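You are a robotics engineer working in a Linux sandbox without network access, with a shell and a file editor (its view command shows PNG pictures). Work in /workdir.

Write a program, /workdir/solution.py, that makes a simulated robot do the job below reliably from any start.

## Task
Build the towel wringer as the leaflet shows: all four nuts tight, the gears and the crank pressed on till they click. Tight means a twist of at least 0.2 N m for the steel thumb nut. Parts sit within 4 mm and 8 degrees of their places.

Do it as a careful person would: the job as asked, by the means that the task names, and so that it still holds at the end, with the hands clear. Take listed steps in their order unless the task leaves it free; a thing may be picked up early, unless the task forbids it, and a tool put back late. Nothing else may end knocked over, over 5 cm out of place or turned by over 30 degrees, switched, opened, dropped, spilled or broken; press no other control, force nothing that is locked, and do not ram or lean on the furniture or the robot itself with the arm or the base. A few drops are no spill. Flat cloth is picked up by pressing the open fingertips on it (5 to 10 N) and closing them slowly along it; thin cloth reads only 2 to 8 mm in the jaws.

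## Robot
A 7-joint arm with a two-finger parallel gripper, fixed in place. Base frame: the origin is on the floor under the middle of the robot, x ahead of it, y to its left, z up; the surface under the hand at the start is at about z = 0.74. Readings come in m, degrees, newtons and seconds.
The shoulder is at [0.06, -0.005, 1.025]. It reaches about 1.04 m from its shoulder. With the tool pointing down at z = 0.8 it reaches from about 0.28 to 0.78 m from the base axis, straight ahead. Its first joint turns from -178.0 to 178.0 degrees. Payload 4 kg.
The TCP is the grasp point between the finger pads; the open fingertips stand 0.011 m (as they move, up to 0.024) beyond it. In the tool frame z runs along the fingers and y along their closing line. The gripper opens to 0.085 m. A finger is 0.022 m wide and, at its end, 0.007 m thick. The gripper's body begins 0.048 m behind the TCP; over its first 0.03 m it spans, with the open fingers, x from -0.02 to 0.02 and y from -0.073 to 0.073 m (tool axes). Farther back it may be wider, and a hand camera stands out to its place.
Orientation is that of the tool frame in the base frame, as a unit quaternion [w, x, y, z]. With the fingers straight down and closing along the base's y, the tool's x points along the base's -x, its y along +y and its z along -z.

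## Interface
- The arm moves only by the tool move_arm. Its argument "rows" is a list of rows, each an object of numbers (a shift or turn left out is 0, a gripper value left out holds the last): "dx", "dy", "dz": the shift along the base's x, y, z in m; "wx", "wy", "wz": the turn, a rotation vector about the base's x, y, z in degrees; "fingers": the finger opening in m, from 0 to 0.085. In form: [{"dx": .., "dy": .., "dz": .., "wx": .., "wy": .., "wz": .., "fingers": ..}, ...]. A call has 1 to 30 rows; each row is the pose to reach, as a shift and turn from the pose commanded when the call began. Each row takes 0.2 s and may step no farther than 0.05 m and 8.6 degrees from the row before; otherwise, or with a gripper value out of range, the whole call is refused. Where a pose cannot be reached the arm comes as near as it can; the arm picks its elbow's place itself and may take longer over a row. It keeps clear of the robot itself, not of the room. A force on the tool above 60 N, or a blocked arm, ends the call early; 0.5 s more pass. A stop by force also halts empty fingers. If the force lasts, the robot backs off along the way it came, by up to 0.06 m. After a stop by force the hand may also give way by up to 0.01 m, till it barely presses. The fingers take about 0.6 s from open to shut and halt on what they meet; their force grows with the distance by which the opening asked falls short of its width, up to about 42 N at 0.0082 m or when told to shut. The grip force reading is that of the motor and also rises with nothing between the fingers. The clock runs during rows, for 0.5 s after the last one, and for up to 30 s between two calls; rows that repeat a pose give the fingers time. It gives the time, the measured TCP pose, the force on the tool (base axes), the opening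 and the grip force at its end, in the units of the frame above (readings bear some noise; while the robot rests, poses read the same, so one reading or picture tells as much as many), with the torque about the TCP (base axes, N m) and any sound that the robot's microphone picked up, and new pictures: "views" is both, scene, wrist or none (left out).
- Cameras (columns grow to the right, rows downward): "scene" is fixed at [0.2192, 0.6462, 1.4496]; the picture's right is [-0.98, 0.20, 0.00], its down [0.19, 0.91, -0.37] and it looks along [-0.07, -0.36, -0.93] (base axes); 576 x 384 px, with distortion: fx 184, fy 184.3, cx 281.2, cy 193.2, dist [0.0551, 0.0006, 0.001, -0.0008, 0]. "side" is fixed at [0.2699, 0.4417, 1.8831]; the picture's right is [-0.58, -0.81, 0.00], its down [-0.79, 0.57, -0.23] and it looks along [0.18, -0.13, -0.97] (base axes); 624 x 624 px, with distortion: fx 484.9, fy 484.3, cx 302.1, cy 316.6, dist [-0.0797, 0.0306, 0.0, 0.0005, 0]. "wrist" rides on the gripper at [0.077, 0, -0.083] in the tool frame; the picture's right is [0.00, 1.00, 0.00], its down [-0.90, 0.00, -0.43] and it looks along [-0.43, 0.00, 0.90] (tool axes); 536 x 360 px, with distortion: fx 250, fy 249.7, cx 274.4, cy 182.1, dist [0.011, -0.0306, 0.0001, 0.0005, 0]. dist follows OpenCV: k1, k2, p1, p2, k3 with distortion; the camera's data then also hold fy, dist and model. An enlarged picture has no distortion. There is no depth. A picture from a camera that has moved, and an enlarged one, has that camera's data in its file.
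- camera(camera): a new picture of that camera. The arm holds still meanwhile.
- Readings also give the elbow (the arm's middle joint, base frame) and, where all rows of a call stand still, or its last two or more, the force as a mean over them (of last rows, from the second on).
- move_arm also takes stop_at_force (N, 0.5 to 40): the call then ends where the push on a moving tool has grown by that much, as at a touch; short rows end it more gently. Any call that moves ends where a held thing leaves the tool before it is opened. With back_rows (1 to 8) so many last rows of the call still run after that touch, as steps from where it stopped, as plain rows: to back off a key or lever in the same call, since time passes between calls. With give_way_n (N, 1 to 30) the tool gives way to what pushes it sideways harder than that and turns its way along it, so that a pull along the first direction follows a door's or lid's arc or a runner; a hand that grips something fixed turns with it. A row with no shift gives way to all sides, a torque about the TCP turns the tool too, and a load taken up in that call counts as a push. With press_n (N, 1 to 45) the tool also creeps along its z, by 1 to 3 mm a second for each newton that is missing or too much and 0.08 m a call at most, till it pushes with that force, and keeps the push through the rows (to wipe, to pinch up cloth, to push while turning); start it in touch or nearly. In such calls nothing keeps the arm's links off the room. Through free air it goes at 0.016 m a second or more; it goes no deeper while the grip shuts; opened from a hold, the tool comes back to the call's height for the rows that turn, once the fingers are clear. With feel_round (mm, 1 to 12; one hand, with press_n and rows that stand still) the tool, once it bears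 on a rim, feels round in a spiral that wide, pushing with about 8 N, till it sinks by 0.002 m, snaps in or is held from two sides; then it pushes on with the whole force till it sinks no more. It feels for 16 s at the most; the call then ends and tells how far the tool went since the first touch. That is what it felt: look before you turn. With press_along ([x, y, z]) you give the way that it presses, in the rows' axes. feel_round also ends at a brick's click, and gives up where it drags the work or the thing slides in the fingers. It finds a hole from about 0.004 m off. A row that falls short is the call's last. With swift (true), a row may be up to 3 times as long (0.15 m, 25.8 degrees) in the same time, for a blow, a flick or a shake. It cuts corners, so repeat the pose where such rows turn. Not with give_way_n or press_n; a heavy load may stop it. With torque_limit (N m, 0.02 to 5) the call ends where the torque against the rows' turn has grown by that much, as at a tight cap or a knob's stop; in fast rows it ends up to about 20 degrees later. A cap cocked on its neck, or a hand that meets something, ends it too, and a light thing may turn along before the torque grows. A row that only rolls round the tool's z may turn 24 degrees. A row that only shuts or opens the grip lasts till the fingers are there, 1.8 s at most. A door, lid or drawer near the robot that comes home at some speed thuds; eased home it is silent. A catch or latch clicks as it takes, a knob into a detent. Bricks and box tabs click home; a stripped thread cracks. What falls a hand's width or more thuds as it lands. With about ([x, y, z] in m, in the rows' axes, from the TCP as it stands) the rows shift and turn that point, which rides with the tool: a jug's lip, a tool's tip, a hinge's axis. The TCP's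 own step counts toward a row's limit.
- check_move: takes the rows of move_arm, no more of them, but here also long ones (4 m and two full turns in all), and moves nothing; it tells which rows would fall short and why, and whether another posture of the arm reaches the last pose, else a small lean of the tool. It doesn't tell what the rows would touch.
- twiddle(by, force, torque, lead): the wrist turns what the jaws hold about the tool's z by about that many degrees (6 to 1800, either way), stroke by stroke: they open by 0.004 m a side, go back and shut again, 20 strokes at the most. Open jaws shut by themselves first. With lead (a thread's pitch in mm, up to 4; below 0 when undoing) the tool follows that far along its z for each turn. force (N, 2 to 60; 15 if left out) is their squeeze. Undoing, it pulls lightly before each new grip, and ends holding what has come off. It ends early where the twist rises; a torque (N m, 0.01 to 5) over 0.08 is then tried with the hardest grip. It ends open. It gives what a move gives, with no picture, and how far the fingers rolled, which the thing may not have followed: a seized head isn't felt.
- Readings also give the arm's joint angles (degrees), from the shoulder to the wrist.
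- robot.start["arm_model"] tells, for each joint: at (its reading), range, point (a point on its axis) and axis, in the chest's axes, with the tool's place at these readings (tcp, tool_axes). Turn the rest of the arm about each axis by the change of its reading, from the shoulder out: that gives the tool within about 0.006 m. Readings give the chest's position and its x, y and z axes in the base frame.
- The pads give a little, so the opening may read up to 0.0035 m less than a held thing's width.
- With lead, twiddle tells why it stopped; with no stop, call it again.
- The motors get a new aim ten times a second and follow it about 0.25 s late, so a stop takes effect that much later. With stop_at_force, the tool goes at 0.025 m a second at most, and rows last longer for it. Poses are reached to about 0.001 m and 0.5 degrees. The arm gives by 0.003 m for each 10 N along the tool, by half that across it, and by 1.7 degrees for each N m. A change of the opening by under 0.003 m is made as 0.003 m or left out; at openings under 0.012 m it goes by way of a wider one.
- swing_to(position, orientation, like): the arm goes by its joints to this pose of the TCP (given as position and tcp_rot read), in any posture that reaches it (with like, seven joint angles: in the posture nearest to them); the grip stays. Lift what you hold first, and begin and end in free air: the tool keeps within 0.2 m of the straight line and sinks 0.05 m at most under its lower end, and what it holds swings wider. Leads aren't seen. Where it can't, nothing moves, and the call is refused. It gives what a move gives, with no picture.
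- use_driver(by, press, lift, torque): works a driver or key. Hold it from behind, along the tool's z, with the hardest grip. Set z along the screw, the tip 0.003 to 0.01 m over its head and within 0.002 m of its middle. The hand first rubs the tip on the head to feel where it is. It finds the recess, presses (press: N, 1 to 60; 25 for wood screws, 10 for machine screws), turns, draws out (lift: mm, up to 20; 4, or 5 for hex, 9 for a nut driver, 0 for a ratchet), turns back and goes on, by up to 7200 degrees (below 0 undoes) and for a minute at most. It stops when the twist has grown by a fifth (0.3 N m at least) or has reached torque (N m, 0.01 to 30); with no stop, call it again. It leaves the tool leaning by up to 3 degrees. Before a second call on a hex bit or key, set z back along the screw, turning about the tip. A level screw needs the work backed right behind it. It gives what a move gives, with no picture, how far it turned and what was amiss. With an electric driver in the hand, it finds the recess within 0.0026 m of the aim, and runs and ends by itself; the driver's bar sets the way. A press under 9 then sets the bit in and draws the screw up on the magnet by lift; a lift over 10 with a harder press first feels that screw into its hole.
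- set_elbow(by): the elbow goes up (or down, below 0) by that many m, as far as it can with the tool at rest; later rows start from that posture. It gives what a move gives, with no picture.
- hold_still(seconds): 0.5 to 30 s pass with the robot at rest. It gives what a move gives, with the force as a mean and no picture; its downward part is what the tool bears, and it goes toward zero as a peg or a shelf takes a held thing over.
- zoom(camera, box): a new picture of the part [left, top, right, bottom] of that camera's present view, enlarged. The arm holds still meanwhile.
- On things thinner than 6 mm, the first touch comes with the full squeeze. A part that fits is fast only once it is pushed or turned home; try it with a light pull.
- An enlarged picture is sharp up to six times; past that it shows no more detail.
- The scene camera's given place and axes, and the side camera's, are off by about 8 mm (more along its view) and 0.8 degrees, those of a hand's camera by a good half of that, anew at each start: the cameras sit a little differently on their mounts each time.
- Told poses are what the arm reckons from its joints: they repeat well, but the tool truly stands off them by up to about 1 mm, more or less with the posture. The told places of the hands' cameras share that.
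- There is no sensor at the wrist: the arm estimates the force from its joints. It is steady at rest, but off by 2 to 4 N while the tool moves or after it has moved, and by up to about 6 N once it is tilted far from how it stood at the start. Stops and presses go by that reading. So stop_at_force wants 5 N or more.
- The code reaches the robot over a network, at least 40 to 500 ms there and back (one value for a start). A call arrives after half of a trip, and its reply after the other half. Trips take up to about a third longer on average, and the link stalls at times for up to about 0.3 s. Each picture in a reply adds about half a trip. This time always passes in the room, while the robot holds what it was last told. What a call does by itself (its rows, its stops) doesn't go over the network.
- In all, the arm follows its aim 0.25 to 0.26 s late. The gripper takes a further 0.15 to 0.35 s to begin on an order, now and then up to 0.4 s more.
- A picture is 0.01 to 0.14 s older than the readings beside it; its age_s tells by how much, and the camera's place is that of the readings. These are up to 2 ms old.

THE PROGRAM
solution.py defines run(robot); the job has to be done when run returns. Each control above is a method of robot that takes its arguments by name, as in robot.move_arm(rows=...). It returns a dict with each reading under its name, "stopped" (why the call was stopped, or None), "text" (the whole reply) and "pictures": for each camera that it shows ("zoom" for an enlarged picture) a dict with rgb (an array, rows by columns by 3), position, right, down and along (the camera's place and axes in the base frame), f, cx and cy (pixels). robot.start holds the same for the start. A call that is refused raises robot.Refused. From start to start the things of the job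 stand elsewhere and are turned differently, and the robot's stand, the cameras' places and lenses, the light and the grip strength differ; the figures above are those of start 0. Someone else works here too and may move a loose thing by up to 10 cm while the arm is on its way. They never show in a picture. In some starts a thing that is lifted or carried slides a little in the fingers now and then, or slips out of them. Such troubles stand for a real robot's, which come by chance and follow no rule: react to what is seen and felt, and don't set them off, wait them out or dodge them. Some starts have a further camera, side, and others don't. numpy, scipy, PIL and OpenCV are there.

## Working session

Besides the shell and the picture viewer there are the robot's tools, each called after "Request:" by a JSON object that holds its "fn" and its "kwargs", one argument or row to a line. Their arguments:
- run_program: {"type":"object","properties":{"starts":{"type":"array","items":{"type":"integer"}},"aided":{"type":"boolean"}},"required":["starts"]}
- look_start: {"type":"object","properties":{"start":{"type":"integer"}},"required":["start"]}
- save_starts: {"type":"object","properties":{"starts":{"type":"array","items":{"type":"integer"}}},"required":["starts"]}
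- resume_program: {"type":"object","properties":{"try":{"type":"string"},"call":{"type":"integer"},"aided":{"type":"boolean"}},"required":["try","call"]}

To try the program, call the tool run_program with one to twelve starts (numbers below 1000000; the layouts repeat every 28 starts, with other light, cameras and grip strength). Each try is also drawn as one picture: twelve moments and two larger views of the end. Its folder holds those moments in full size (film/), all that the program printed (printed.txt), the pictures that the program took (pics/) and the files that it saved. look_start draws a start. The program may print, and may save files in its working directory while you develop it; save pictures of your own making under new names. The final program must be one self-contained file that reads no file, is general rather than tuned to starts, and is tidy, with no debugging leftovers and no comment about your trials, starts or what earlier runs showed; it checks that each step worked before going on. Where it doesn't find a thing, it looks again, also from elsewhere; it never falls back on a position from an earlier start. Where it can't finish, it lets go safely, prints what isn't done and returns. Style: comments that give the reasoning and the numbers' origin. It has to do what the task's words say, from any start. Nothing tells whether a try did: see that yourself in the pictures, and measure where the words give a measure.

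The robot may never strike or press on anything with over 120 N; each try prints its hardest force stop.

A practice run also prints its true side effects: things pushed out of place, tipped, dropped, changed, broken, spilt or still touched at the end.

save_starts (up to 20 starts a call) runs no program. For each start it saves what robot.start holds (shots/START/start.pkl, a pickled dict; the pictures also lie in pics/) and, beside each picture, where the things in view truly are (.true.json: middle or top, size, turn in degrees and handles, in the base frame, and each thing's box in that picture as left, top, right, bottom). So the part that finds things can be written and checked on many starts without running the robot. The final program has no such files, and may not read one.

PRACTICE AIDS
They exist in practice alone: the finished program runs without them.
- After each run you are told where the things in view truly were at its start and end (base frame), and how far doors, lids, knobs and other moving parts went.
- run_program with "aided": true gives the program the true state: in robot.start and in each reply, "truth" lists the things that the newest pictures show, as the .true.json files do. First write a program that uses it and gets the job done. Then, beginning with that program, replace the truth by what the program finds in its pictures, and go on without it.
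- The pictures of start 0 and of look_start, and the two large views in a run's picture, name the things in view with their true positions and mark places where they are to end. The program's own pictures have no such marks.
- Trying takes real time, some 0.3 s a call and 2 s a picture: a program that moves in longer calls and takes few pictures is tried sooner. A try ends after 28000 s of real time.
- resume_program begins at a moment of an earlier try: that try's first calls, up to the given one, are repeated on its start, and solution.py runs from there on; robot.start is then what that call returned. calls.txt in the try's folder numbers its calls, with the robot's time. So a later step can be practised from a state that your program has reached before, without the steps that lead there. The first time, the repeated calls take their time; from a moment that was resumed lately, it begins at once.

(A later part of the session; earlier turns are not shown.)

```bash
cd /workdir && cat src/i_build.py
```

```text
# ---------------------------------------------------------------------------------------------
# Keeping track of the frame, and bringing things within reach.
# ---------------------------------------------------------------------------------------------

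class Arranger(Handler):
    """Moves what the hand can't work at where it stands."""

    def measure_frame(self, views, near):
        """Refine the frame's pose, above all near a point; tells whether it seems to be there."""
        frame = self.scene.frame
        self.past(views, frame)

        def fitted(way):
            pose, support = fit(views, FRAME.shape, frame.pose @ shift(*way),
                                (1.2, 1.2, 0.4, 0.001, 0.001, 0.15), (3, 2, 1.2, 0.7), shift(*near))
            return shift(z=frame.pose[2, 3]) @ levelled(pose), support - 0.08 * any(way)

        pose, support = fitted(0 * X)
        if support < PLAIN - 0.05:
            pose, support = max(map(fitted, 3 * np.array([0 * X, X, -X, Y, -Y])), key=second)
        shown = sum(len(match.points) for match in matches_of(views, FRAME.shape, pose, 1))
        log("frame", *[x for d in [shift(*-near) @ pose @ inv(frame.pose) @ shift(*near)] for x in (d[:2, 3], rotvec_of(d)[2:])], "%.2f" % support, shown)
        # The arm's own error is about 1 mm; more than that is believed of a clear view only.
        moved = norm(apply(pose @ inv(frame.pose), near) - near)
        if support > PLAIN - (0.11 if moved < 1 else 0.03):
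            self.scene.move(frame, pose)
        return shown < 30 or support > FRAME.sure

    def find_frame_again(self):
        """Find the frame near where it was, with the same end at its +x."""
        scene, frame, before = self.scene, self.scene.frame, self.scene.frame.pose
        bearing, radius = from_shoulder(frame.centre)
        places = [(bearing + aside, radius) for aside in (14, -14)]
        views = [view for _, view in self.look_from(places)]

        def fitted(guess, doubt=ON_TABLE, reaches=(6, 4, 2, 1.5)):
            scene.move(frame, guess)
            return fit(self.past(views, frame, self.held), FRAME.shape, guess, doubt, reaches)

        guesses = [pose for view in views for _, pose in scan(view, FRAME, shift(z=scene.table))]
        best = max((fitted(max(likes(FRAME, guess), key=lambda like: like[:, 0] @ before[:, 0]))
                    for guess in [before] + guesses), key=second)
        # Its many parallel edges can hold a fit a few mm beside the truth, so a poor fit is tried
        # again from round about.
        nudges = np.diag([8, 8, 0, 0, 0, 4])[[0, 1, 5]]
        for nudge in 2 * [*nudges, *-nudges]:
            if best[1] < PLAIN:
                best = max(best, fitted(best[0] @ motion(nudge)), key=second)
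        pose, support = best
        log("frame again", (pose - before)[:3, 3], rotvec_of(pose @ inv(before)), support)
        scene.move(frame, pose if support > FRAME.sure else before)
        if support <= FRAME.sure:
            raise Trouble("the frame is not to be seen")
        views = [view for place in places[::-1] if self.look_from([place])
                 for view in self.upright_views(pose)]
        pose, support = fitted(pose, (2, 2, 0.4, 0.001, 0.001, 1), (4, 3, 2, 1.2, 0.8))
        log("frame fine", (pose - frame.pose)[:3, 3], rotvec_of(pose @ inv(frame.pose)), support)
        scene.move(frame, shift(z=before[2, 3]) @ levelled(pose))

    def slide_frame(self, way):
        """Grip the frame, slide it through the given poses and look where it has come to stand."""
        arm, frame = self.arm, self.scene.frame
        steps = [pose @ inv(way[0]) for pose in way]
        grip = inv(frame.pose) @ way[0] @ frame_grip(way)
        self.open_to(WIDE_OPEN)
        self.travel(frame.pose @ grip @ shift(z=-60))
        for _ in range(2):
            if not self.measure_frame([self.picture()], arm.pose[:3, 3]):
                return self.find_frame_again()
            self.ease(frame.pose @ grip @ shift(z=-15))
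        if self.feel(-15 * Z, 2) > 1.5:
            raise Trouble("the fingers met something on their way to the frame")
        arm.grip(0)
        if abs(arm.opening - FRAME_GRASP.width) < 3:
            tools = [step @ arm.aim for step in steps]
            # At 10 mm and 3 degrees a second, the heavy frame stays in the grip.
            arm.follow([pose for start, end in zip(tools, tools[1:])
                        for pose in between(start, end, 2, 0.6)])
            self.scene.move(frame, shift(z=frame.pose[2, 3]) @ levelled(arm.pose @ inv(grip)))
        arm.grip(WIDE_OPEN)
        self.ease(arm.aim @ shift(z=-70))
        self.find_frame_again()

    def set_frame_handy(self):
        """Settle which end gets the gears; where neither can be worked at, slide the frame."""
        scene, frame = self.scene, self.scene.frame
        for _ in range(10):
            for spare, pose in itertools.product((40, 20, 0), likes(FRAME, frame.pose)):
                if handy(scene, pose, spare):
                    return scene.move(frame, pose)      # what is in by now is alike end for end
            way, blocking = plan_slide(scene)
            log("slide", (way[-1] - way[0])[:3, 3], rotvec_of(way[-1] @ inv(way[0])), [t.kind.name for t in blocking])
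            if blocking:
                self.clear_away(blocking[0], [(BUILT, pose) for pose in way[::2]])
            else:
                self.slide_frame(way)
        raise Trouble("the frame could not be brought within reach")

    def clear_away(self, thing, taken):
        """Put a thing somewhere else than where the bodies taken are going to be."""
        crowded = copy.copy(self.scene)
        crowded.fixtures = crowded.fixtures + taken
        for pose in stopovers(crowded, thing, thing.kind.laid[::-1]):
            plan = plan_move(self.scene, thing, thing.pose, pose)
            if plan:
                self.take(plan)
                return self.put_down(plan.place)
        raise Trouble(f"a {thing.kind.name} is in the frame's way")

    def draw_near(self, boards):
        """Hook a board by its far edge and draw it to the near end of its rack; tells if it did."""
        arm, scene = self.arm, self.scene
        board = min(boards, key=lambda board: from_shoulder(board.centre)[1])
        away = board.centre - SHOULDER
        board.pose = max(likes(BOARD, board.pose), key=lambda like: like[:3, 1] @ away)
        pull = max([-apply(inv(board.pose), pose[:3, 3])[1]
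                    for shape, pose in scene.fixtures if shape is FIXTURES[BOARD]], default=0)
        if pull <= 15:
            return False
        self.open_to(WIDE_OPEN)
        for lean, along in itertools.product(range(25, 56, 5), (0, 25, -25)):
            # The fingertips' lower edges go 6 mm below its top, their sides 5 mm beyond its edge.
            hook = (shift(along, 27 + 6 * np.tan(np.radians(lean)), 2) @ turn(lean * X)
                    @ from_axes(Y, X, -Z, 0 * Z) @ shift(11, 0, -fingertip(WIDE_OPEN)))
            way = board.pose @ [shift(z=40) @ hook, hook, shift(y=-pull - 5) @ hook]
            joints = best_posture(way[0])
            if follows(joints, way) and joints[3] > 20 and self.passable(way[:2], 1):
                break
        else:
            return False
        log("draw", lean, along, pull)
        self.travel(way[0])
        board.pose = self.close_up(board)[0]
        self.ease(board.pose @ shift(z=15) @ hook)
        if self.feel(-15 * Z, 2) < 2.5:
            self.feel(-(pull + 5) * board.pose[:3, 1], 4, BUMP)
            board.pose = board.pose @ shift(y=5 + (inv(board.pose) @ arm.pose - hook)[1, 3])
        self.ease(shift(*10 * board.pose[:3, 1] + 40 * Z) @ arm.aim)
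        self.check_place(board)
        return True


# ---------------------------------------------------------------------------------------------
# Building the wringer.
# ---------------------------------------------------------------------------------------------

PITCH = 1.0     # mm; the studs are M6
TIGHT = 0.3     # N m: the 0.2 that is asked for, and the 0.1 by which the torque reading wavers
STROKE = 264    # degrees of one turning stroke, well inside the last joint's range
PRESS_FITS = (GEAR, CRANK)


class Fitter(Arranger):
    """Builds the parts in, checking each by eye, by feel and by ear."""

    def __init__(self, robot):
        super().__init__(robot)
        self.filled = {}        # the part that has been put into each seat

    def fetch(self, seat):
        """Get a part for a seat into the fingers, by way of the table if need be: its Station."""
        scene, kind = self.scene, seat.kind
        goal = scene.frame.pose @ seat.pose
        for _ in range(4):
            if not scene.loose(kind):
                self.survey([kind], fallen=True)
            loose = scene.loose(kind)
            if not loose:
                raise Trouble("it is nowhere to be seen")
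            # One that has stuck on its way into the seat has to be taken before any other.
            loose = [thing for thing in loose if self.offset(seat, thing.pose)[1] < 20] or loose
            plans = [plan_move(scene, thing, thing.pose, goal, seat) for thing in loose]
            plan = min(filter(None, plans), key=first, default=None)
            # A board that the jaws reach only aslant is better drawn nearer, where there is room.
            square = plan and abs(plan.grasp.pose[2, 1]) < 0.1
            if kind is BOARD and not square and self.draw_near(loose):
                continue
            if plan:
                self.take(plan)
                return plan.place
            plan = next(filter(None, (plan_stopover(scene, thing, seat) for thing in loose)), None)
            if not plan:
                self.find_again(loose[0])       # it may lie otherwise than was thought
                break
            log("stopover", plan.place.pose[:3, 3])
            self.take(plan)
            self.put_down(plan.place)
        raise Trouble("the hand can't get a fitting grip on it")

    def offset(self, seat, pose):
        """How far out of its seat a part at this pose is, and how far beside its way in."""
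        way = (inv(self.scene.frame.pose) @ pose - seat.pose)[:3, 3]
        return way @ seat.out, norm(np.cross(way, seat.out))

    def height(self, seat):
        """How far out of its seat the held part is."""
        return self.offset(seat, self.arm.pose @ self.hold)[0]

    def line_up(self, seat, place):
        """Bring the held part before its seat, judging both in the same pictures: its Station."""
        frame = self.scene.frame
        home = inv(frame.pose) @ place.pose

        def tool_at(before):
            return frame.pose @ shift(*(seat.entry + before) * seat.out) @ home @ inv(self.hold)

        # A nut hides its stud, so it is held beside it for the looks.
        aside = shift(-24 * (seat.kind is NUT))
        looks, sought = [12, 5], False
        while looks:
            if self.has_slid():
                place = self.place_for(frame.pose @ seat.pose, seat)
                if not place:
                    raise Trouble("it has slid too far in the fingers")
                home = inv(frame.pose) @ place.pose
            change = inv(self.arm.aim) @ tool_at(12)
            if norm(change[:3, 3]) > 30 or norm(rotvec_of(change)) > 10:
                self.travel(tool_at(30))
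            self.ease(tool_at(looks.pop(0)) @ aside)
            near = apply(frame.pose @ home, seat.kind.shape.centre)
            if not self.measure_frame(self.measure_hold(), near) and not sought:
                self.find_frame_again()
                looks, sought = [12, 5], True
        self.ease(tool_at(3))
        return place

    def slide_in(self, seat, end, spiral):
        """Push the held part along its way till it is end mm from home; tells if it got there.

        Where it catches, it is felt in along a spiral of so many mm.
        """
        arm, out = self.arm, self.scene.frame.pose[:3, :3] @ seat.out
        for _ in range(3):
            # Slowly where it may catch, faster in between, and slowly again at the end.
            for mark, step in ((seat.entry - 6, 1), (end + 5, 3), (end, 1)):
                height = self.height(seat)
                if end <= mark < height - 0.5 and self.feel((mark - height) * out, step) > 2.5:
                    break
            height = self.height(seat)
            log("slid to %.1f of %.1f" % (height, end))
            if height < end + 3.5 or arm.clicked and seat.kind in PRESS_FITS:
                return True
            early = height - seat.entry
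            if early > 1.2:
                # It stands out of the fingers farther than was thought, which also misled the eye.
                self.hold = self.gripped = shift(*-early * out @ arm.pose[:3, :3]) @ self.gripped
                return False
            sank = arm.follow([arm.aim] * 3, press_n=8, feel_round=spiral,
                              press_along=(-out).tolist())
            log("FELT to %.1f" % self.height(seat))
            if not sank or self.height(seat) > height - 1.5:
                break
        return False

    def press_on(self, out):
        """Press harder and harder till it clicks; by 25 N, the part would slide in the fingers."""
        for force in (10, 14, 18, 22):
            self.arm.follow([self.arm.aim] * 10, press_n=force, press_along=(-out).tolist())
            if self.arm.clicked:
                return True
        return False

    def insert(self, seat, place):
        """Put the held part into its seat and let go of it."""
        arm, thing, frame = self.arm, self.held, self.scene.frame
        out = frame.pose[:3, :3] @ seat.out
        for spiral in (3, 5, 5):
            try:
                place = self.line_up(seat, place)
            except Trouble:
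                if self.holding() or self.offset(seat, arm.pose @ self.hold)[1] > 4:
                    raise
                break       # it slipped out right before its seat, and may have fallen in
            out, arm.clicked = frame.pose[:3, :3] @ seat.out, False
            # A part that is not dropped is aimed a little past its place, to be felt bearing.
            there = self.slide_in(seat, place.drop or seat.thread - 1.5, spiral)
            height = self.height(seat)
            if seat.kind in PRESS_FITS:
                there = height < 8 and self.press_on(out)
            elif height < seat.entry - 40:
                there = True        # so deep in its guides, it settles best once it is let go
            if there:
                break
            self.check_grip()
            self.feel((seat.entry + 12 - height) * out, 3, 20)
            if seat.kind is GEAR and height < 2:
                self.put_down()
                thing.pose = thing.pose @ OVERTURNED
                raise Trouble("it goes home without a click, as if the wrong way round")
        else:
            raise Trouble("it does not go in")
        self.let_go(place.play)
        thing.built_in = min(likes(seat.kind, seat.pose),
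                             key=lambda like: norm(rotvec_of(inv(frame.pose @ like) @ thing.pose)))
        thing.pose, self.filled[seat] = frame.pose @ thing.built_in, thing
        if not seat.thread:
            self.ease(shift(*45 * out) @ arm.aim)

    def unseat(self, seat, pose=None):
        """Count a seat's part as loose again: at a pose, or wherever it is found."""
        thing = self.filled.pop(seat)
        thing.built_in = None
        if pose is None:
            self.find_again(thing)
        else:
            thing.pose = pose
        raise Trouble("it is not in its place")

    def screw_down(self, seat, nut):
        """Run a nut down its stud in long strokes, then try it with the torque."""
        arm, frame = self.arm, self.scene.frame
        upright = turn(from_shoulder(nut.centre)[0] * Z) @ FINGERS_DOWN
        opening, left = GRASPS[NUT][0].width + 9, seat.thread

        def tool_at(roll):
            # The fingertips end 3.5 mm above the nut's foot, which keeps them off the bridge.
            foot = apply(frame.pose @ seat.pose, left * Z)[2]
            return shift(*nut.pose[:2, 3], foot + 3.5 + fingertip(24)) @ upright @ turn(roll * Z)

        def roll(by, opening, **options):
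            angles = *np.linspace(0, by, int(abs(by) / 22.1) + 2), by       # a row may roll by 24
            return arm.follow([arm.aim @ turn(angle * Z) for angle in angles], opening, **options)

        def roll_to(angle):
            self.freely(roll(angle - rotvec_of(inv(upright) @ arm.aim)[2], opening))

        def go_to(angle):
            roll_to(angle)
            self.ease(tool_at(angle))

        def measure():
            # Two looks from opposite sides give its axis and its height.
            nut.pose, views = frame.pose @ seat.pose @ shift(z=left), []
            for angle in (90, -90):
                roll_to(angle)
                views.append(self.picture(nut.centre, 25))
            nut.pose, support = fit(self.past(views, nut), NUT.shape, nut.pose,
                                    (1.5, 1.5, 3, 0.1, 0.1, 0.1), (4, 3, 2, 1.2, 0.8))
            log("nut at", (inv(frame.pose @ seat.pose) @ nut.pose)[:3, 3], support)
            height, beside = self.offset(seat, nut.pose)
            if support < 0.75 * NUT.sure or beside > 3:
                self.unseat(seat)
            return height

        if norm((tool_at(0) - arm.aim)[:3, 3]) > 15:
            self.open_to(opening)
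            self.travel(tool_at(0))
        left = measure()
        for _ in range(4):
            for _ in range(int(max(left + 0.3, 0) / PITCH * 360 / STROKE) + 1):
                left = max(0, left - PITCH * STROKE / 360)
                go_to(-STROKE / 2)
                if roll(STROKE, 0, torque_limit=1.5 * TIGHT) and left < 1.5:
                    break
            go_to(-90)
            tight = arm.call("twiddle", by=360, torque=TIGHT, lead=PITCH)
            go_to(90)
            left = measure()
            if tight and left < 1.5:
                return self.ease(shift(z=30) @ arm.aim)
        raise Trouble("it does not get tight")

    def vantages(self, thing):
        """Tool poses to look at a part in the frame from; first the near ones that show much."""
        arm, lens = self.arm, self.past([self.lens], thing)[0]

        def merit(pose, joints):
            lens.pose, lens.hand = pose @ CAMERA, finger_bodies(pose, arm.opening)
            seen = lens.sees(lens.trace(thing.kind.rough, thing.pose)[0])
            return min(seen.mean(), 0.6) - np.abs(joints - arm.joints).max() / 600

        options = [(merit(arm.aim, arm.joints) + 0.1, arm.aim)]
        distance = 235 + thing.kind.shape.radius / 2
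        for side, slope, roll in itertools.product(range(0, 360, 30), (40, 60, 80), (0, 60, -60)):
            way = (self.scene.frame.pose @ turn(side * Z) @ turn(-slope * Y))[:3, 0]
            pose = looking(thing.centre + distance * way, thing.centre, roll)
            if posture(pose) is not None:
                options.append((merit(pose, posture(pose)), pose))
        return map(second, sorted(options, key=first, reverse=True))

    def inspect(self, seat, thing):
        """Make sure that a part sits in its place, from up to three sides where it shows well."""
        frame, kind, home, views = self.scene.frame, thing.kind, thing.pose, []
        out, crosswise = frame.pose[:3, :3] @ seat.out, frame.pose[:3, 1]
        for stand in self.vantages(thing):
            sight = thing.centre - apply(stand, CAMERA[:3, 3])
            if any(angle_between(sight, thing.centre - view.eye) < 25 for view in views):
                continue
            if stand is not self.arm.aim:
                if not self.passable([stand], 20):
                    continue
                self.travel(stand)
            pose, support, _ = self.close_up(thing, (), (1, 1, 2, 1, 1, 1), (3, 2, 1.2, 0.8, 0.8))
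            # The task allows 4 mm and 8 degrees.
            if (support > kind.sure and norm((pose - home)[:3, 3]) < 3.8
                    and norm(rotvec_of(pose @ inv(home))) < 6):
                return
            half = seat.entry / 2
            views.append(self.picture(thing.centre + half * out, kind.shape.radius + half + 6))
            if len(views) == 3:
                break
        # It may have stuck somewhere on its way in; a long part may also hang by one end.
        self.past(views, thing)
        guesses = [shift(*up * out) @ turn(side * np.degrees(up / 90) * crosswise, thing.centre)
                   @ home for up in range(0, seat.entry + 4, 3)
                   for side in (0, *SIDES * int(not kind.small and 0 < up < 20))]
        pose, support = max((fit(views, kind.shape, guess, (2, 2, 3, 4, 4, 4), (4, 3, 2, 1.2))
                             for guess in guesses), key=second)
        log("NOT SEATED", (pose - home)[:3, 3], rotvec_of(pose @ inv(home)), support)
        self.unseat(seat, pose if support > kind.sure else None)

    def feel_pan(self, seat, pan):
        """Make sure that the pan is not on the ridge round its place, which is too low to see."""
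        above = Grasp(shift(z=60) @ turn(90 * Z) @ FINGERS_DOWN, 0, 0 * Z, 0)
        pose, heights = min(reaches(likes(PAN, pan.pose), above), key=first)[1], []
        self.open_to(0)
        for beside in (50, 0):      # the frame's plate, then the pan's floor
            self.travel(pose @ shift(y=beside) @ above.pose)
            self.ease(shift(z=-25) @ self.arm.aim)
            heights.append(self.feel(-15 * Z, 1))
            self.ease(shift(z=35) @ self.arm.aim)
        log("pan at", np.array(heights))
        # To the touch its floor is 4 mm thick; the ridge adds 3 mm.
        if heights[1] - heights[0] > 5.2:
            self.unseat(seat, shift(z=3) @ pan.pose)

    def build_in(self, seat):
        if seat not in self.filled:
            self.insert(seat, self.fetch(seat))
        (self.screw_down if seat.thread else self.inspect)(seat, self.filled[seat])
        if seat.kind is PAN:
            self.feel_pan(seat, self.filled[seat])

    def recover(self):
        """After a trouble: have the fingers empty, and know where the part is that they held."""
        thing = self.held
        if thing:
            self.arm.grip(0)
            if self.holding():
                return self.put_down()
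            self.let_go(8)
            self.find_again(thing)

    def persist(self, step, *arguments):
        """Do a step, starting it afresh after a trouble."""
        for left in range(7, -1, -1):
            try:
                self.recover()
                return step(*arguments)
            except Trouble as trouble:
                log("TROUBLE", trouble)
                if not left:
                    raise

    def look_round(self):
        if not self.scene.frame:
            self.find_frame()
        self.survey()
        self.scene.fence()
        log("missing", [kind.name for kind in self.missing()])

    def stand_clear(self):
        self.travel(self.overview(from_shoulder(self.arm.pose[:3, 3])[0], 450))


def run(robot):
    fitter = Fitter(robot)
    steps = [(f"fitting the {seat.kind.name}", fitter.build_in, seat) for seat in SEATS]
    # The pan goes in before the frame is slid, since it lies where the frame may have to go.
    steps[:1] = [("finding the kit", fitter.look_round), steps[0],
                 ("setting the frame within reach", fitter.set_frame_handy)]
    try:
        while steps:
            fitter.persist(*steps[0][1:])
            steps.pop(0)
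        print("The wringer is built.")
    except Exception as trouble:        # whatever it was, the hand still has to let go safely
        print(f"Gave up on {steps[0][0]}: {trouble}.")
        print("Not done: " + ", ".join(step[0] for step in steps) + ".")
    try:
        fitter.persist(fitter.stand_clear)
    except Trouble as trouble:
        print(f"The hand could not be brought clear: {trouble}.")
```

```bash
cd /workdir && cat src/g_look.py src/h_work.py
```

```text
# ---------------------------------------------------------------------------------------------
# Getting about and finding things.
# ---------------------------------------------------------------------------------------------

BUMP = 15                               # N; well over the drift of the force reading
BERTH = 18                              # mm that a fast move keeps from all things
FAINT = 0.22                            # edge support under which a thing is surely not there
PLAIN = 0.55                            # edge support that leaves no doubt


def calibrate(pose, sights, pad_sights):
    """The camera's mount, the frame's pose and the joints' offsets, from views round the frame.

    sights are (view of the frame, joint angles); they fix the mount's shift to about 1 mm. That
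    shift counts against the fingers, so pad_sights, (view of their pads, told tool pose), then get
    the greater weight.
    """
    # The mount is said to be off by about 5 mm (more along the view) and 0.5 degrees, and the
    # tool by up to 1 mm, which is 0.1 degrees at a joint.
    doubt = np.array([6, 6, 12, 0.6, 0.6, 0.6, 20, 20, 0.3, 0.01, 0.01, 5] + 7 * [0.1])

    def unpack(unknowns):
        mount, offsets = motion(unknowns[:6]), unknowns[12:]
        for view, joints in sights:
            view.pose = pose_error(joints, offsets) @ view.told @ mount
        for view, _ in pad_sights:
            view.pose = view.told @ mount
        return mount, pose @ motion(unknowns[6:12]), offsets

    def refine(unknowns, reaches, pads):
        for reach in reaches:
            frame, matches, rates = unpack(unknowns)[1], [], []
            for view, joints in sights:
                for match in matches_of([view], FRAME.shape, frame, reach):
                    matches.append(match)
                    rates.append(np.column_stack(
                        [-match.rates(view.pose), match.rates(pose @ shift(*unknowns[6:9]))]
                        + [-match.rates(at)[:, 3:] @ axis
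                           for at, axis in zip(chain(joints), JOINT_AXES)]))
            for view, tool in pads:
                for match in 4 * matches_of([view], PAD_FACES, tool, reach / 2):
                    matches.append(match)
                    rates.append(np.pad(-match.rates(view.pose), ((0, 0), (0, 13))))
            unknowns = unknowns + settle(matches, rates, doubt, unknowns)
        return sum(match.support().mean() for match in matches), unknowns

    _, rough = refine(np.zeros(19), (16, 12, 8, 6, 4, 3, 2, 1.5), [])
    # The pads have several edges close together, so they are fitted from several sides.
    return unpack(max((refine(rough + np.pad(nudge, (0, 16)), (3, 2, 1.5, 1, 1, 1), pad_sights)
                       for nudge in 1.5 * np.array([0 * X, X, -X, Y, -Y])), key=first)[1])


def places_near(point, asides):
    """(bearing, radius) of overviews that show a point from so many degrees aside."""
    bearing, radius = from_shoulder(point)
    return [(bearing + aside, np.clip(radius - 40, 400, 720)) for aside in asides]


class Scout:
    """Moves the hand through free air, and keeps the scene up to date with the hand's camera."""

    def __init__(self, robot):
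        self.robot, self.arm, self.scene = robot, Arm(robot), Scene()
        self.held, self.hold = None, None       # the thing in the fingers, and its pose there
        self.mount = np.eye(4)
        picture = robot.camera(camera="wrist")["pictures"]["wrist"]
        self.white = table_colour([picture["rgb"]])
        self.lens = View(picture, self.white)
        self.camera = inv(self.arm.pose) @ self.lens.told

    def load(self, pose):
        return [(self.held.kind.shape, pose @ self.hold)] if self.held else []

    def clearance(self, pose, enough):
        """How far the hand and its load keep from all else at a pose, up to enough."""
        return self.scene.room(hand_bodies(pose, self.arm.opening) + self.load(pose), self.held,
                               enough=enough)

    def passable(self, poses, margin):
        return all(self.clearance(pose, margin) >= margin for pose in poses)

    def sweeps_free(self, *postures, margin=BERTH):
        return all(self.passable(map(tool_pose, sweep(*leg)), margin)
                   for leg in zip(postures, postures[1:]))

    def open_to(self, opening):
        if not self.held and abs(opening - self.arm.opening) > 1.5:
            self.arm.grip(opening)

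    def above(self, pose, joints, height, aside, spare, margin=BERTH):
        """A posture like joints at a height, with a free straight way to a pose; None if none.

        The way keeps spare mm from all things, or else about as much as the pose itself does.
        """
        tightest = self.clearance(pose, spare) - 1
        for option in raised(pose, height, np.sign(joints[5]) or 1, aside):
            way = between(pose, tool_pose(option), 6)
            # The wrist's two rolls may trade against each other, but neither can go round.
            if (np.abs(option - joints).max() < 120 and self.passable(way[-1:], margin)
                    and self.passable(way, tightest)):
                return option
        return None

    def detour(self, starts, ends):
        """Postures from one of starts to one of ends: free ways grow from both till two meet."""
        dice = np.random.default_rng(0)
        trees = [[[joints] for joints in roots] for roots in (starts, ends)]
        for count in range(900 if starts and ends else 0):
            # Short ways with few stops get their chance first.
            spread = min(0.3 + count / 200, 1.2) * np.array([10, 15, 0, 20, 30, 25, 40])
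            short = [[way for way in tree if len(way) <= 1 + count / 250] for tree in trees]
            ways = [some[dice.integers(len(some))] for some in short]
            via = dice.dirichlet((2, 2)) @ [way[-1] for way in ways] + dice.normal(0, spread)
            if allowed(via):
                free = [self.sweeps_free(via, way[-1]) for way in ways]
                if all(free):
                    return [*ways[0], via, *ways[1][::-1]]
                for tree, way in itertools.compress(zip(trees, ways), free):
                    tree.append(way + [via])
        raise Trouble("there is no free way")

    def route(self, goal, joints):
        """Postures, from above the tool to above a pose, between which the arm can swing freely."""
        arm = self.arm
        for aside, spare in ((25, 6), (150, 10), (25, 2), (150, 2)):
            ups, overs = [], []
            for height in self.scene.table + np.arange(70, 440, 30):
                for options, end in ((ups, (arm.aim, arm.joints)), (overs, (goal, joints))):
                    option = self.above(*end, height, aside, spare)
                    options += [] if option is None else [option]
                if ups and overs and self.sweeps_free(ups[-1], overs[-1]):
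                    return ups[-1], overs[-1]
        if overs and not ups:
            # The arm is in a posture of its own choosing, and has to swing out of that.
            for _ in range(8):
                if self.clearance(arm.aim, 70) < 70:
                    self.ease(shift(z=30) @ arm.aim)
            ups = [arm.joints]
        return self.detour(ups, overs)

    def travel(self, goal):
        """Go up, over and down to a pose, no higher than the things on the way ask for."""
        arm, joints = self.arm, best_posture(goal)
        if joints is None:
            raise Trouble("a pose is out of reach")
        if np.abs(joints - arm.joints).max() < 30:
            if self.passable(between(arm.aim, goal, 12), 60):
                return self.freely(arm.move(goal))
            if self.passable(between(arm.aim, goal, 12), 3):
                return self.ease(goal)
        up, *onward = self.route(goal, joints)
        log("route", len(onward), tool_pose(up)[2, 3] - self.scene.table)
        if norm((tool_pose(up) - arm.aim)[:3, 3]) > 2:
            self.freely(arm.move(tool_pose(up), 20))
        # Where the elbow has wandered it is set right first, for which the hand may have to rise.
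        for _ in range(4):
            if any(self.sweeps_free(arm.joints, end, margin=BERTH - 6) for end in (onward[0], up)):
                break
            arm.move(shift(z=30) @ arm.aim, 15)
        if not self.sweeps_free(arm.joints, onward[0], margin=BERTH - 6):
            onward.insert(0, up)
        for joints in onward:
            self.freely(arm.swing(joints))
        if norm((goal - arm.aim)[:3, 3]) > 2:
            self.ease(goal)

    def ease(self, goal):
        """Go straight to a pose near things, slowly enough to stop at an unforeseen touch."""
        start = self.arm.aim
        stopped = self.arm.move(goal, 15, stop_at_force=BUMP)
        # The stop goes by the growth of the force, so a push could build up over short moves.
        if stopped or norm(self.arm.reply["wrist_force"]) > BUMP + 3:
            self.arm.move(between(self.arm.aim, start, 15)[0], 5)
            self.freely(stopped or "the hand bears on something")
        self.arm.trim()

    @staticmethod
    def freely(stopped):
        if stopped:
            raise Trouble(f"a move through free air ended early ({stopped})")

    def pixel_of(self, point):
        self.lens.pose = self.arm.pose @ self.camera @ self.mount
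        self.lens.hand = finger_bodies(self.arm.pose, self.arm.opening)
        return self.lens.project(point)

    def picture(self, target=None, radius=0):
        """A new view; with a target, enlarged to radius mm round it (six times at most)."""
        if target is None:
            picture = self.robot.camera(camera="wrist")["pictures"]["wrist"]
        else:
            middle, size = self.pixel_of(target), self.lens.size
            half = np.minimum(max(30, radius * self.lens.scale(target)) * size / size[1], size / 2)
            middle = np.clip(middle, half, size - half)
            box = np.r_[middle - half, middle + half].tolist()
            picture = self.robot.zoom(camera="wrist", box=box)["pictures"]["zoom"]
        view = View(picture, self.white, self.mount, self.arm.error)
        view.hand = finger_bodies(self.arm.pose, self.arm.opening)
        return view

    def past(self, views, *left_out):
        """The views, knowing that all things but those left out may hide something."""
        for view in views:
            view.blockers = self.scene.bodies(*left_out)
        return views

    def overview(self, bearing, radius):
        """A look at the table from 440 mm above it, where the hand clears all that stands there."""
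        table = self.scene.table
        eye = around_shoulder(np.clip(bearing, -88, 88), 410 + 0.29 * radius, table + 440)
        return looking(eye, around_shoulder(bearing, radius, table))

    def spot_frame(self):
        """The frame's rough pose. The more of the table has been seen, the less proof it takes."""
        guesses, pictures, rest = [], [], shift(z=self.scene.table)
        for bearing, enough in ((25, 0.55), (60, 0.3), (-10, 0.2), (-45, 0.12), (-75, 0.12)):
            self.freely(self.arm.swing(posture(self.overview(bearing, 520))))
            view = self.picture()
            pictures.append(view.rgb)
            view.white = self.white = table_colour(pictures)
            guesses += [(score * likeness([view], FRAME, pose), pose)
                        for score, pose in scan(view, FRAME, rest)]
            score, pose = max(guesses, key=first, default=(0, None))
            log("frame", score)
            if score > enough:
                return pose
        raise Trouble("the frame is not to be seen")

    def upright_views(self, pose):
        """Enlarged views of both uprights of a frame at a pose."""
        return [self.picture(apply(pose, (s * UPRIGHT_X, 0, 120)), 95) for s in SIDES]

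    def find_frame(self):
        """Find the frame, and calibrate the camera, the joints and the table's height on it."""
        arm, scene = self.arm, self.scene
        arm.grip(WIDE_OPEN)
        pose = self.spot_frame()
        middle = apply(pose, 110 * Z)
        bearing, radius = from_shoulder(middle)
        sights, pad_sights = [], []
        # Looks from both sides give depth; rolled ones tell the mount's errors from the frame's.
        for aside, nearer, roll in ((24, 90, 0), (0, 80, 75), (0, 30, 0), (-24, 90, 0),
                                    (0, 80, -75)):
            eyes = [around_shoulder(bearing + share * aside, max(420, radius - nearer) + out,
                                    scene.table + 420)
                    for share in (1, 0.7, 0.4) for out in (0, 30, 60, 90)]
            postures = (posture(looking(eye, middle, share * roll))
                        for share in (1, 0.6) for eye in eyes)
            joints = next((joints for joints in postures if joints is not None), None)
            if joints is not None:
                self.freely(arm.swing(joints))
                pads = self.picture(apply(arm.pose, -8 * Z), 40)
                pads.hand = []
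                pad_sights.append((pads, inv(arm.error) @ arm.pose))
                sights += [(view, arm.joints) for view in self.upright_views(pose)]
        self.mount, pose, arm.offsets = calibrate(pose, sights, pad_sights)
        arm.aim, views = arm.pose, list(map(first, sights))
        pose, support = fit(views, FRAME.shape, pose, (1, 1, 0.1, 0.02, 0.02, 1), (1,))
        log("mount", self.mount[:3, 3], rotvec_of(self.mount), pose[:3, 3], heading(pose[:, 0]), support, len(views), self.arm.offsets)
        if support < FRAME.sure:
            raise Trouble("the frame does not look as expected")
        scene.table, scene.frame = pose[2, 3], Thing(FRAME, pose)
        scene.things.append(scene.frame)

    def close_up(self, thing, views=(), doubt=ON_TABLE, reaches=(5, 3, 2, 1.2, 0.8, 0.8)):
        """Fit a thing in a new enlarged view and the given ones: its pose, score and all views."""
        kind = thing.kind
        views = self.past([*views, self.picture(thing.centre, kind.shape.radius + 6)], thing)
        # A wide search can take a chamfer's one edge for its other, so it has to do clearly better.
        narrow, wide = (fit(views, kind.shape, thing.pose, np.maximum(doubt, kind.wobble), some)
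                        for some in (reaches[-3:], reaches))
        pose, support = wide if wide[1] > narrow[1] + 0.04 else narrow
        log("close_up", kind.name, pose[:3, 3], (pose - thing.pose)[:3, 3], rotvec_of(pose @ inv(thing.pose)), "%.2f %.2f" % (support, likeness(views, kind, pose)))
        return pose, support, views

    def lie_of(self, thing, views, support):
        """The best of all the ways in which a fallen thing may lie there: its support and pose."""
        scene, kind, reaches = self.scene, thing.kind, (6, 4, 3, 2, 1.2, 0.8)
        options, askew = [(support - 0.05, thing.pose)], []
        level = turn(heading(thing.pose[:, 0]) * Z)
        for rest, yaw in itertools.product(kind.rests, range(0, 360, 30)):
< truncated lines 284-314 >
...erse=True)[:1 + fallen]
        for stand, _ in chosen:
            if norm((stand - self.arm.pose)[:3, 3]) > 5:
                self.travel(stand)
            thing.pose, support, views = self.close_up(thing, views, doubt)
            if support < FAINT:
                return 0
        whole = sum(shown(view) > 0.8 for _, view in chosen)
        if fallen and support > thing.kind.sure - 0.1 and whole < 2:
            # In one view alone, or at a picture's rim, the edges of other things can pass for it.
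            for place in places_near(thing.centre, (14, -14)):
                if self.look_from([place]):
                    thing.pose, support, views = self.close_up(thing, views, doubt)
        if fallen:
            support, thing.pose = self.lie_of(thing, views, support)
        if thing.kind is GEAR:
            self.tell_sides(thing, views)
        if thing.kind in SHAFT_ENDS and not self.tell_ends(thing):
            return 0
        return support * min(1, likeness(views, thing.kind, thing.pose) / 0.3)

    def tell_ends(self, roller):
        """Set a roller's pose the right way round; tells whether its ends clearly differ."""
        end, ways = SHAFT_ENDS[roller.kind], [roller.pose, roller.pose @ turn(180 * X)]
        supports = [fit([self.picture(apply(way, end.centre), 30)], end, way, [0.3] * 6, (1,))[1]
                    for way in ways]
        log("ends", np.array(supports))
        roller.pose = ways[int(np.argmax(supports))]
        return np.ptp(supports) > 0.1

    def tell_sides(self, gear, views):
        """Set a gear's pose the right way round."""
        shown, hidden = sorted((gear.pose, gear.pose @ OVERTURNED),
                               key=lambda way: (views[-1].eye - gear.centre) @ way[:3, 2])
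        # The chamfer's edge has a support of 0.3 and more, the plain side less than 0.1.
        support = fit(self.past(views, gear), CHAMFER, shown, [0.01] * 6, (1,))[1]
        log("chamfer", support)
        gear.pose = shown if support > 0.19 else hidden

    def guesses(self, kind, stands, fallen):
        """(hint, pose, doubt) of where a kind may lie: on the table, then on top of things."""
        scene, views = self.scene, [view for _, view in stands]
        rests = [shift(z=scene.table) @ rest for rest in kind.laid + kind.rests * fallen]
        for hint, pose in candidates(self.past(views), kind, rests):
            yield hint, pose, ON_TABLE
        if fallen:
            rests = [shift(z=scene.table + ledge) @ rest for ledge in LEDGES for rest in kind.rests]
            # Nothing stays on the largest bodies, which are the leaflet and the robot's column.
            props = [body for body in scene.obstacles() if body[0].radius < 200]
            for hint, pose in candidates(self.past(views), kind, rests, props):
                yield hint, pose, ASKEW

    def search(self, kinds, stands, fallen=False):
        """Add to the scene those missing things of the kinds that the stands' views show."""
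        scene = self.scene
        for kind in self.missing(kinds):
            tried, certain = [], kind.sure + 0.1
            for hint, pose, doubt in self.guesses(kind, stands, fallen):
                thing = Thing(kind, pose)
                near = [score for score, other in tried if norm(thing.centre - other.centre) < 15]
                if hint > 0.15 and len(near) < 2 and sum(near) < certain and scene.admits(thing):
                    log("candidate", kind.name, "%.2f" % hint, thing.centre)
                    score = hint if kind is LEAFLET else self.confirm(thing, stands, doubt, fallen)
                    tried.append((score, thing))
                if len(scene.of(kind)) + sum(score > certain for score, _ in tried) >= kind.count:
                    break
            for score, thing in sorted(tried, key=first, reverse=True):
                if score > kind.sure and len(scene.of(kind)) < kind.count and scene.admits(thing):
                    scene.things.append(thing)
                    if kind in FIXTURES and not fallen:
                        scene.fixtures.append((FIXTURES[kind], thing.pose))

    def look_from(self, places):
        """The stands (tool pose, view) of overviews at those (bearing, radius) that are free."""
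        stands = []
        for pose in itertools.starmap(self.overview, places):
            if posture(pose) is not None and self.passable([pose], BERTH):
                self.travel(pose)
                self.open_to(WIDE_OPEN)
                view = self.picture()
                view.hand += self.load(self.arm.pose)
                stands.append((self.arm.pose, view))
        return stands

    def missing(self, kinds=KINDS):
        return [kind for kind in kinds if len(self.scene.of(kind)) < kind.count]

    def survey(self, kinds=KINDS, fallen=False):
        """Look over the whole table for what is missing, then again from farther out."""
        bearing, _ = from_shoulder(self.scene.frame.centre)
        rounds = ([(aside, 420) for aside in (-66, -44, -22, 0, 22, 44)]
                  + [(aside, 700) for aside in (32, 10, -12, -36)],
                  [(aside, 620) for aside in (-55, -25, 0, 20)]
                  + [(aside, 350) for aside in (33, 11, -11, -33, -55)])
        for places in rounds:
            if self.missing(kinds):
                stands = self.look_from([(bearing + aside, out) for aside, out in places])
                self.search(kinds, stands, fallen)


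# ---------------------------------------------------------------------------------------------
# Taking things and putting them down.
# ---------------------------------------------------------------------------------------------

TOUCH = 7       # N; the force reading is off by up to 4 N while the arm moves


class Handler(Scout):
    """Grips things, keeps track of how they sit in the fingers, and sets them on the table."""

    def __init__(self, robot):
        super().__init__(robot)
        self.grasp = self.pick = None       # how and where the held thing was taken
        self.gripped = None     # the pose in the fingers that the held thing is expected to keep

    def feel(self, way, step, force=TOUCH):
        """Shift the tool by way, step mm a row, or till it touches; gives the mm left to go."""
        arm = self.arm
        end, left = arm.aim[:3, 3] + way, norm(way)
        for _ in range(4):
            before, stopped = left, arm.move(shift(*left * unit(way)) @ arm.aim, step,
                                             stop_at_force=force)
            left = (end - arm.pose[:3, 3]) @ unit(way)
            # The reading's drift can stop it too; only a real touch does so twice in one place.
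            if not stopped or before - left < 1 or left < 2:
                break
            step = 1 if left < 10 else 2
        log("feel", way, "left %.1f" % left)
        return left

    def find_again(self, thing):
        """Look for a thing that is not where it was: nearby first, then all over the table."""
        self.scene.things.remove(thing)
        stands = self.look_from(places_near(thing.centre, (12, -8)))
        self.search([thing.kind], stands, fallen=True)
        self.survey([thing.kind], fallen=True)

    def screened(self, thing, pose):
        return self.scene.screens(thing, pose, self.arm.pose, self.camera @ self.mount)

    def check_place(self, thing):
        thing.pose, support, _ = self.close_up(thing)
        if support < 0.9 * thing.kind.sure:
            self.find_again(thing)

    def take(self, plan):
        """Grip a thing as planned and lift it, looking at it till the fingers stand round it."""
        arm, thing, grasp, pick = self.arm, plan.thing, plan.grasp, plan.pick
        thing.pose = pick.pose
        log("take", thing.kind.name, "%.1f" % plan.cost, thing.centre, grasp.pose[:3, 3], grasp.pose[:3, 2], plan.pick.play, plan.place.drop)

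        def still_there(within):
            if self.screened(thing, thing.pose):
                return
            pose, support, _ = self.close_up(thing)
            if support < 0.75 * thing.kind.sure or norm((pose - thing.pose)[:3, 3]) > within:
                self.ease(thing.pose @ pick.tool @ STAND_OFF)
                self.find_again(thing)
                for other in self.scene.loose(thing.kind):
                    if norm(other.centre - thing.centre) < 3:       # it only shows badly from here
                        other.barred = thing.barred + [thing.pose @ pick.tool]
                raise Trouble("it was no longer where it had been seen")
            thing.pose = pose

        self.open_to(grasp.width + pick.play)
        self.travel(thing.pose @ pick.tool @ STAND_OFF)
        still_there(7)
        tool = thing.pose @ pick.tool
        self.ease(tool @ shift(z=-35))
        left = self.feel(35 * tool[:3, 2], 4)
        still_there(2.5 + thing.kind.shape.radius / 60)
        if left > 2.5:
            thing.barred.append(tool)
            self.ease(tool @ STAND_OFF)
            raise Trouble("the fingers met something on their way to it")
        arm.grip(0)
        # The jaws centre it and square it up; along their faces it stays where it lay.
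        off = apply(inv(arm.pose) @ thing.pose, grasp.point) - apply(inv(grasp.pose), grasp.point)
        self.held, self.grasp, self.pick = thing, grasp, pick
        self.hold = self.gripped = shift(*off * (1, 0, 1)) @ inv(grasp.pose)
        log("gripped", thing.kind.name, arm.opening, off)
        self.check_grip()
        self.feel(8 * Z, 2, 20)
        above = self.above(arm.aim, arm.joints, arm.aim[2, 3] + 30, aside=50, spare=2, margin=1)
        self.ease(tool @ STAND_OFF if above is None else tool_pose(above))
        self.measure_hold()

    def holding(self):
        # The pads give by up to 3.5 mm.
        return self.held and -5 < self.arm.opening - self.grasp.width < 3

    def check_grip(self):
        if not self.holding():
            raise Trouble(f"the fingers read {self.arm.opening:.0f} mm, not {self.grasp.width:.0f}")

    def views_of_held(self):
        """A view of a small held thing; for a long one, the whole view and its end enlarged."""
        kind, tool = self.held.kind, self.arm.pose
        if kind.small:
            middle = apply(tool @ self.hold, kind.shape.centre)
            return [self.picture(middle, max(42, kind.shape.radius + 5))]
        ends = apply(self.hold, np.outer(SIDES, 0.8 * kind.shape.half * (kind.shape.half > 70)))
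        return [self.picture(), self.picture(apply(tool, ends[np.argmax(ends[:, 0])]), 38)]

    def measure_hold(self):
        """Look how the held thing sits in the fingers; gives the views, which show more besides."""
        self.check_grip()
        thing, shape, tool = self.held, self.held.kind.shape, self.arm.pose
        views = self.past(self.views_of_held(), thing)
        basis = tool @ shift(*apply(self.gripped, self.grasp.point))
        roll = 2 if thing.kind is BOARD else 0.3    # gripped aslant, a board may right itself
        loose = min(1, 35 / shape.radius)           # the jaws square up long things well
        # One camera tells depth poorly, so the depth at which the thing was gripped holds, unless
        # the picture is clearly better explained by its having slid.
        doubt = 1.2 * loose, 0.4, 0.01, roll, 0.4, 0.5 * loose
        pose, support = fit(views, shape, tool @ self.gripped, doubt, (2, 1.2, 0.8, 0.6), basis)
        # A slide goes downward along the pads' faces, and may tilt it about the closing line.
        down = unit(-tool[2, :3] * (1, 0, 1))
        basis = basis @ from_axes(np.cross(Y, down), Y, down, 0 * Z)
        local, slides = inv(basis) @ tool @ self.gripped, []
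        for far, tilt in itertools.product((0, 4, 9), (0, 4, -4, 10, -10, 20, -20)):
            guess = basis @ motion((0, 0, far, 0, tilt, 0)) @ local
            doubt = 0.3, 0.4, 3 if far else 0.01, roll, 4, 0.3
            slid, better = fit(views, shape, guess, doubt, (4, 2.5, 1.5, 0.8), basis)
            change = inv(basis) @ slid @ inv(local)
            swung = np.radians(abs(rotvec_of(change)[1])) * shape.radius
            if change[2, 3] > -0.5 and max(change[2, 3], swung) > 2:
                slides.append((better, slid))
        better, slid = max(slides, key=first, default=(0, pose))
        log("hold", *[x for p, s in ((pose, support), (slid, better)) for d in [inv(basis) @ p @ inv(tool @ self.gripped) @ basis] for x in (d[:3, 3].round(1), rotvec_of(d).round(1), "%.2f" % s)])
        if max(support, better) < FAINT and self.screened(thing, tool @ self.hold):
            return views
        # Slanting coils, teeth and glints can mimic a slide, so they take more evidence.
        margins = {SPRING: max(0.2, support / 2), GEAR: 0.16, PAN: 0.16}
        if better > support + margins.get(thing.kind, 0.08):
            log("SLID")
            pose, support, self.gripped = slid, better, inv(tool) @ slid
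        if support < FAINT:
            raise Trouble("it does not sit in the fingers as it should")
        self.hold, thing.pose = inv(tool) @ pose, pose
        return views

    def place_for(self, goal, seat=None):
        """The Station at goal for the thing as it now sits in the fingers, or None."""
        grasp = self.grasp._replace(pose=inv(self.gripped))
        reached = reaches(likes(self.held.kind, goal), grasp)
        return next(places_of(self.scene, self.held, grasp, reached, seat), (0, None))[1]

    def has_slid(self):
        change = self.gripped @ self.grasp.pose
        return norm(rotvec_of(change)) > 3 or norm(change[:3, 3]) > 4

    def let_go(self, play):
        self.arm.grip(max(self.grasp.width, self.arm.opening) + play)
        self.held.pose, self.held = self.arm.pose @ self.hold, None

    def put_down(self, place=None):
        """Set the held thing down: at a planned place, else where it lay or where there is room."""
        thing = self.held
        if place is None or self.has_slid():
            goals = itertools.chain([(place or self.pick).pose],
                                    stopovers(self.scene, thing, thing.kind.rests))
            place = next(filter(None, map(self.place_for, goals)), None)
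        # If the hand can't level it, it goes back the way it came, and its old place levels it.
        place = place._replace(tool=inv(self.hold)) if place else self.pick
        tool = place.pose @ place.tool
        sag = max(0, thing.kind.foot(place.pose) - thing.kind.foot(tool @ self.hold))
        # At the end of the arm's reach, the hand can come and go only along the fingers.
        up = -tool[:3, 2] if best_posture(shift(z=40 + sag) @ tool) is None else Z
        self.travel(shift(*(30 + sag) * up) @ tool)
        self.ease(shift(*(10 + sag) * up) @ tool)
        self.feel(-(10.5 + sag) * up, 1.5, TOUCH if sag < 1 else BUMP)
        self.let_go(place.play)
        self.ease(shift(*40 * up) @ self.arm.aim)
        thing.pose = place.pose
        self.check_place(thing)
```

```bash
cd /workdir && cat rbody.py; cat t.py; cat res.py; cat dev.py; ls runs | tail -20; ls runs/062*/pics | head -40
```

```text
class Dev(Fitter):
    done=set()
    def slide_in(self,seat,end,spiral):
        i=SEATS.index(seat);off={1:(0,3,0),3:(0,0,1.2),4:(0,0,3),6:(3,0,0),7:(2.5,2.5,0),9:(0,5,0),11:(0,0,2)}.get(i)
        if i in self.done or not off: return super().slide_in(seat,end,spiral)
        self.done.add(i);log('INJECT',i);F=self.scene.frame.pose
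        self.ease(F@shift(*off[:2])@turn(off[2]*Z,(100,0,0)+seat.pose[:3,3]*(0,1,0))@inv(F)@self.arm.aim)
        self.feel((end-self.height(seat))*Z,1);return True
def run(robot): job(resume(robot),1,12)
exec(open('dev.py').read())
P=pics(62,166);w=state(62,166,'handy');sc=w.scene
def V(i):
    c=P[i];c['rgb']=c['rgb'];v=View(c,w.white,w.mount,pose_error(c['q'],w.arm.offsets));v.hand=finger_bodies(tool(c),c['width']*1e3);v.blockers=sc.bodies();return v
vs=[V(i) for i in (6,8,10)]
home=sc.frame.pose@SEATS[1].pose
r=[]
for up in range(60,92,3):
    p,s=fit(vs,BLOCK.shape,shift(z=up)@home,(2,2,3,4,4,4),(4,3,2,1.2));r.append((s,p));print(up,(p-home)[:3,3],rotvec_of(p@inv(home)),round(s,2))
p=max(r,key=first)[1]
sheet([draw(v,[(BLOCK.shape,p)]) for v in vs],3)
import sys,glob
# usage: res.py run start tag  -> builds solution.py that resumes there
d=glob.glob('/workdir/runs/%03d_start%s*'%(int(sys.argv[1]),sys.argv[2]))[0]
n,s=open(d+'/state_%s.txt'%sys.argv[3]).read().split()
src=''.join(open(f).read() for f in sorted(glob.glob('/workdir/src/*.py'))+['/workdir/devhead.py','/workdir/body.py'])
src+='\nSTATE=%r\ndef resume(robot):\n    robot=Rec(robot);robot.n=%s;w=load_state(STATE,robot);w.__class__=globals().get("Dev",Fitter);w.filled=getattr(w,"filled",{});return w\n'%(s,n)+open('/workdir/rbody.py').read()
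open('/workdir/solution.py','w').write(src);compile(src,'s','exec');print(d.split('/')[-1],n)
from pk import *
import time
for f in sorted(glob.glob('/workdir/src/*.py')): exec(compile(open(f).read(),f,'exec'))
np.set_printoptions(precision=2,suppress=True,linewidth=200)
def tool(c):
    T=shift(*c['p']*1000);T[:3,:3]=c['R'];return T
def draw(v,items,sc=1,col=(255,0,255),im=None):
    if im is None: im=cv2.resize(gam(v.rgb),None,fx=sc,fy=sc,interpolation=cv2.INTER_CUBIC)
    for sh,T in items:
        P,px,_=v.trace(sh,T)
        for p in px[v.sees(P)]:
            x,y=np.round((p+.5)*sc-.5).astype(int);im[y,x]=col
            if sc>1: im[y,x+1]=col
    return im
exec(open('/workdir/devhead.py').read().replace("open('log.txt','w')","sys.stdout"))
def state(run,start,tag): return load_state(open(rundir(run,start)+'/state_%s.txt'%tag).read().split()[1],None)
054_start124
055_start133
056_start127
057_start123
058_start136
059_start136
060_start164
060_start165
060_start166
060_start167
060_start168
060_start169
060_start170
060_start171
060_start172
060_start173
060_start174
060_start175
061_start166
062_start166
156_zoom.json
156_zoom.png
159_zoom.json
159_zoom.png
163_zoom.json
163_zoom.png
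169_zoom.json
169_zoom.png
171_zoom.json
171_zoom.png
182_zoom.json
182_zoom.png
183_zoom.json
183_zoom.png
189_zoom.json
189_zoom.png
190_zoom.json
190_zoom.png
192_zoom.json
192_zoom.png
193_zoom.json
193_zoom.png
197_wrist.json
197_wrist.png
199_wrist.json
199_wrist.png
202_zoom.json
202_zoom.png
204_zoom.json
204_zoom.png
206_zoom.json
206_zoom.png
207_zoom.json
207_zoom.png
208_zoom.json
208_zoom.png
211_zoom.json
211_zoom.png
213_wrist.json
213_wrist.png
```

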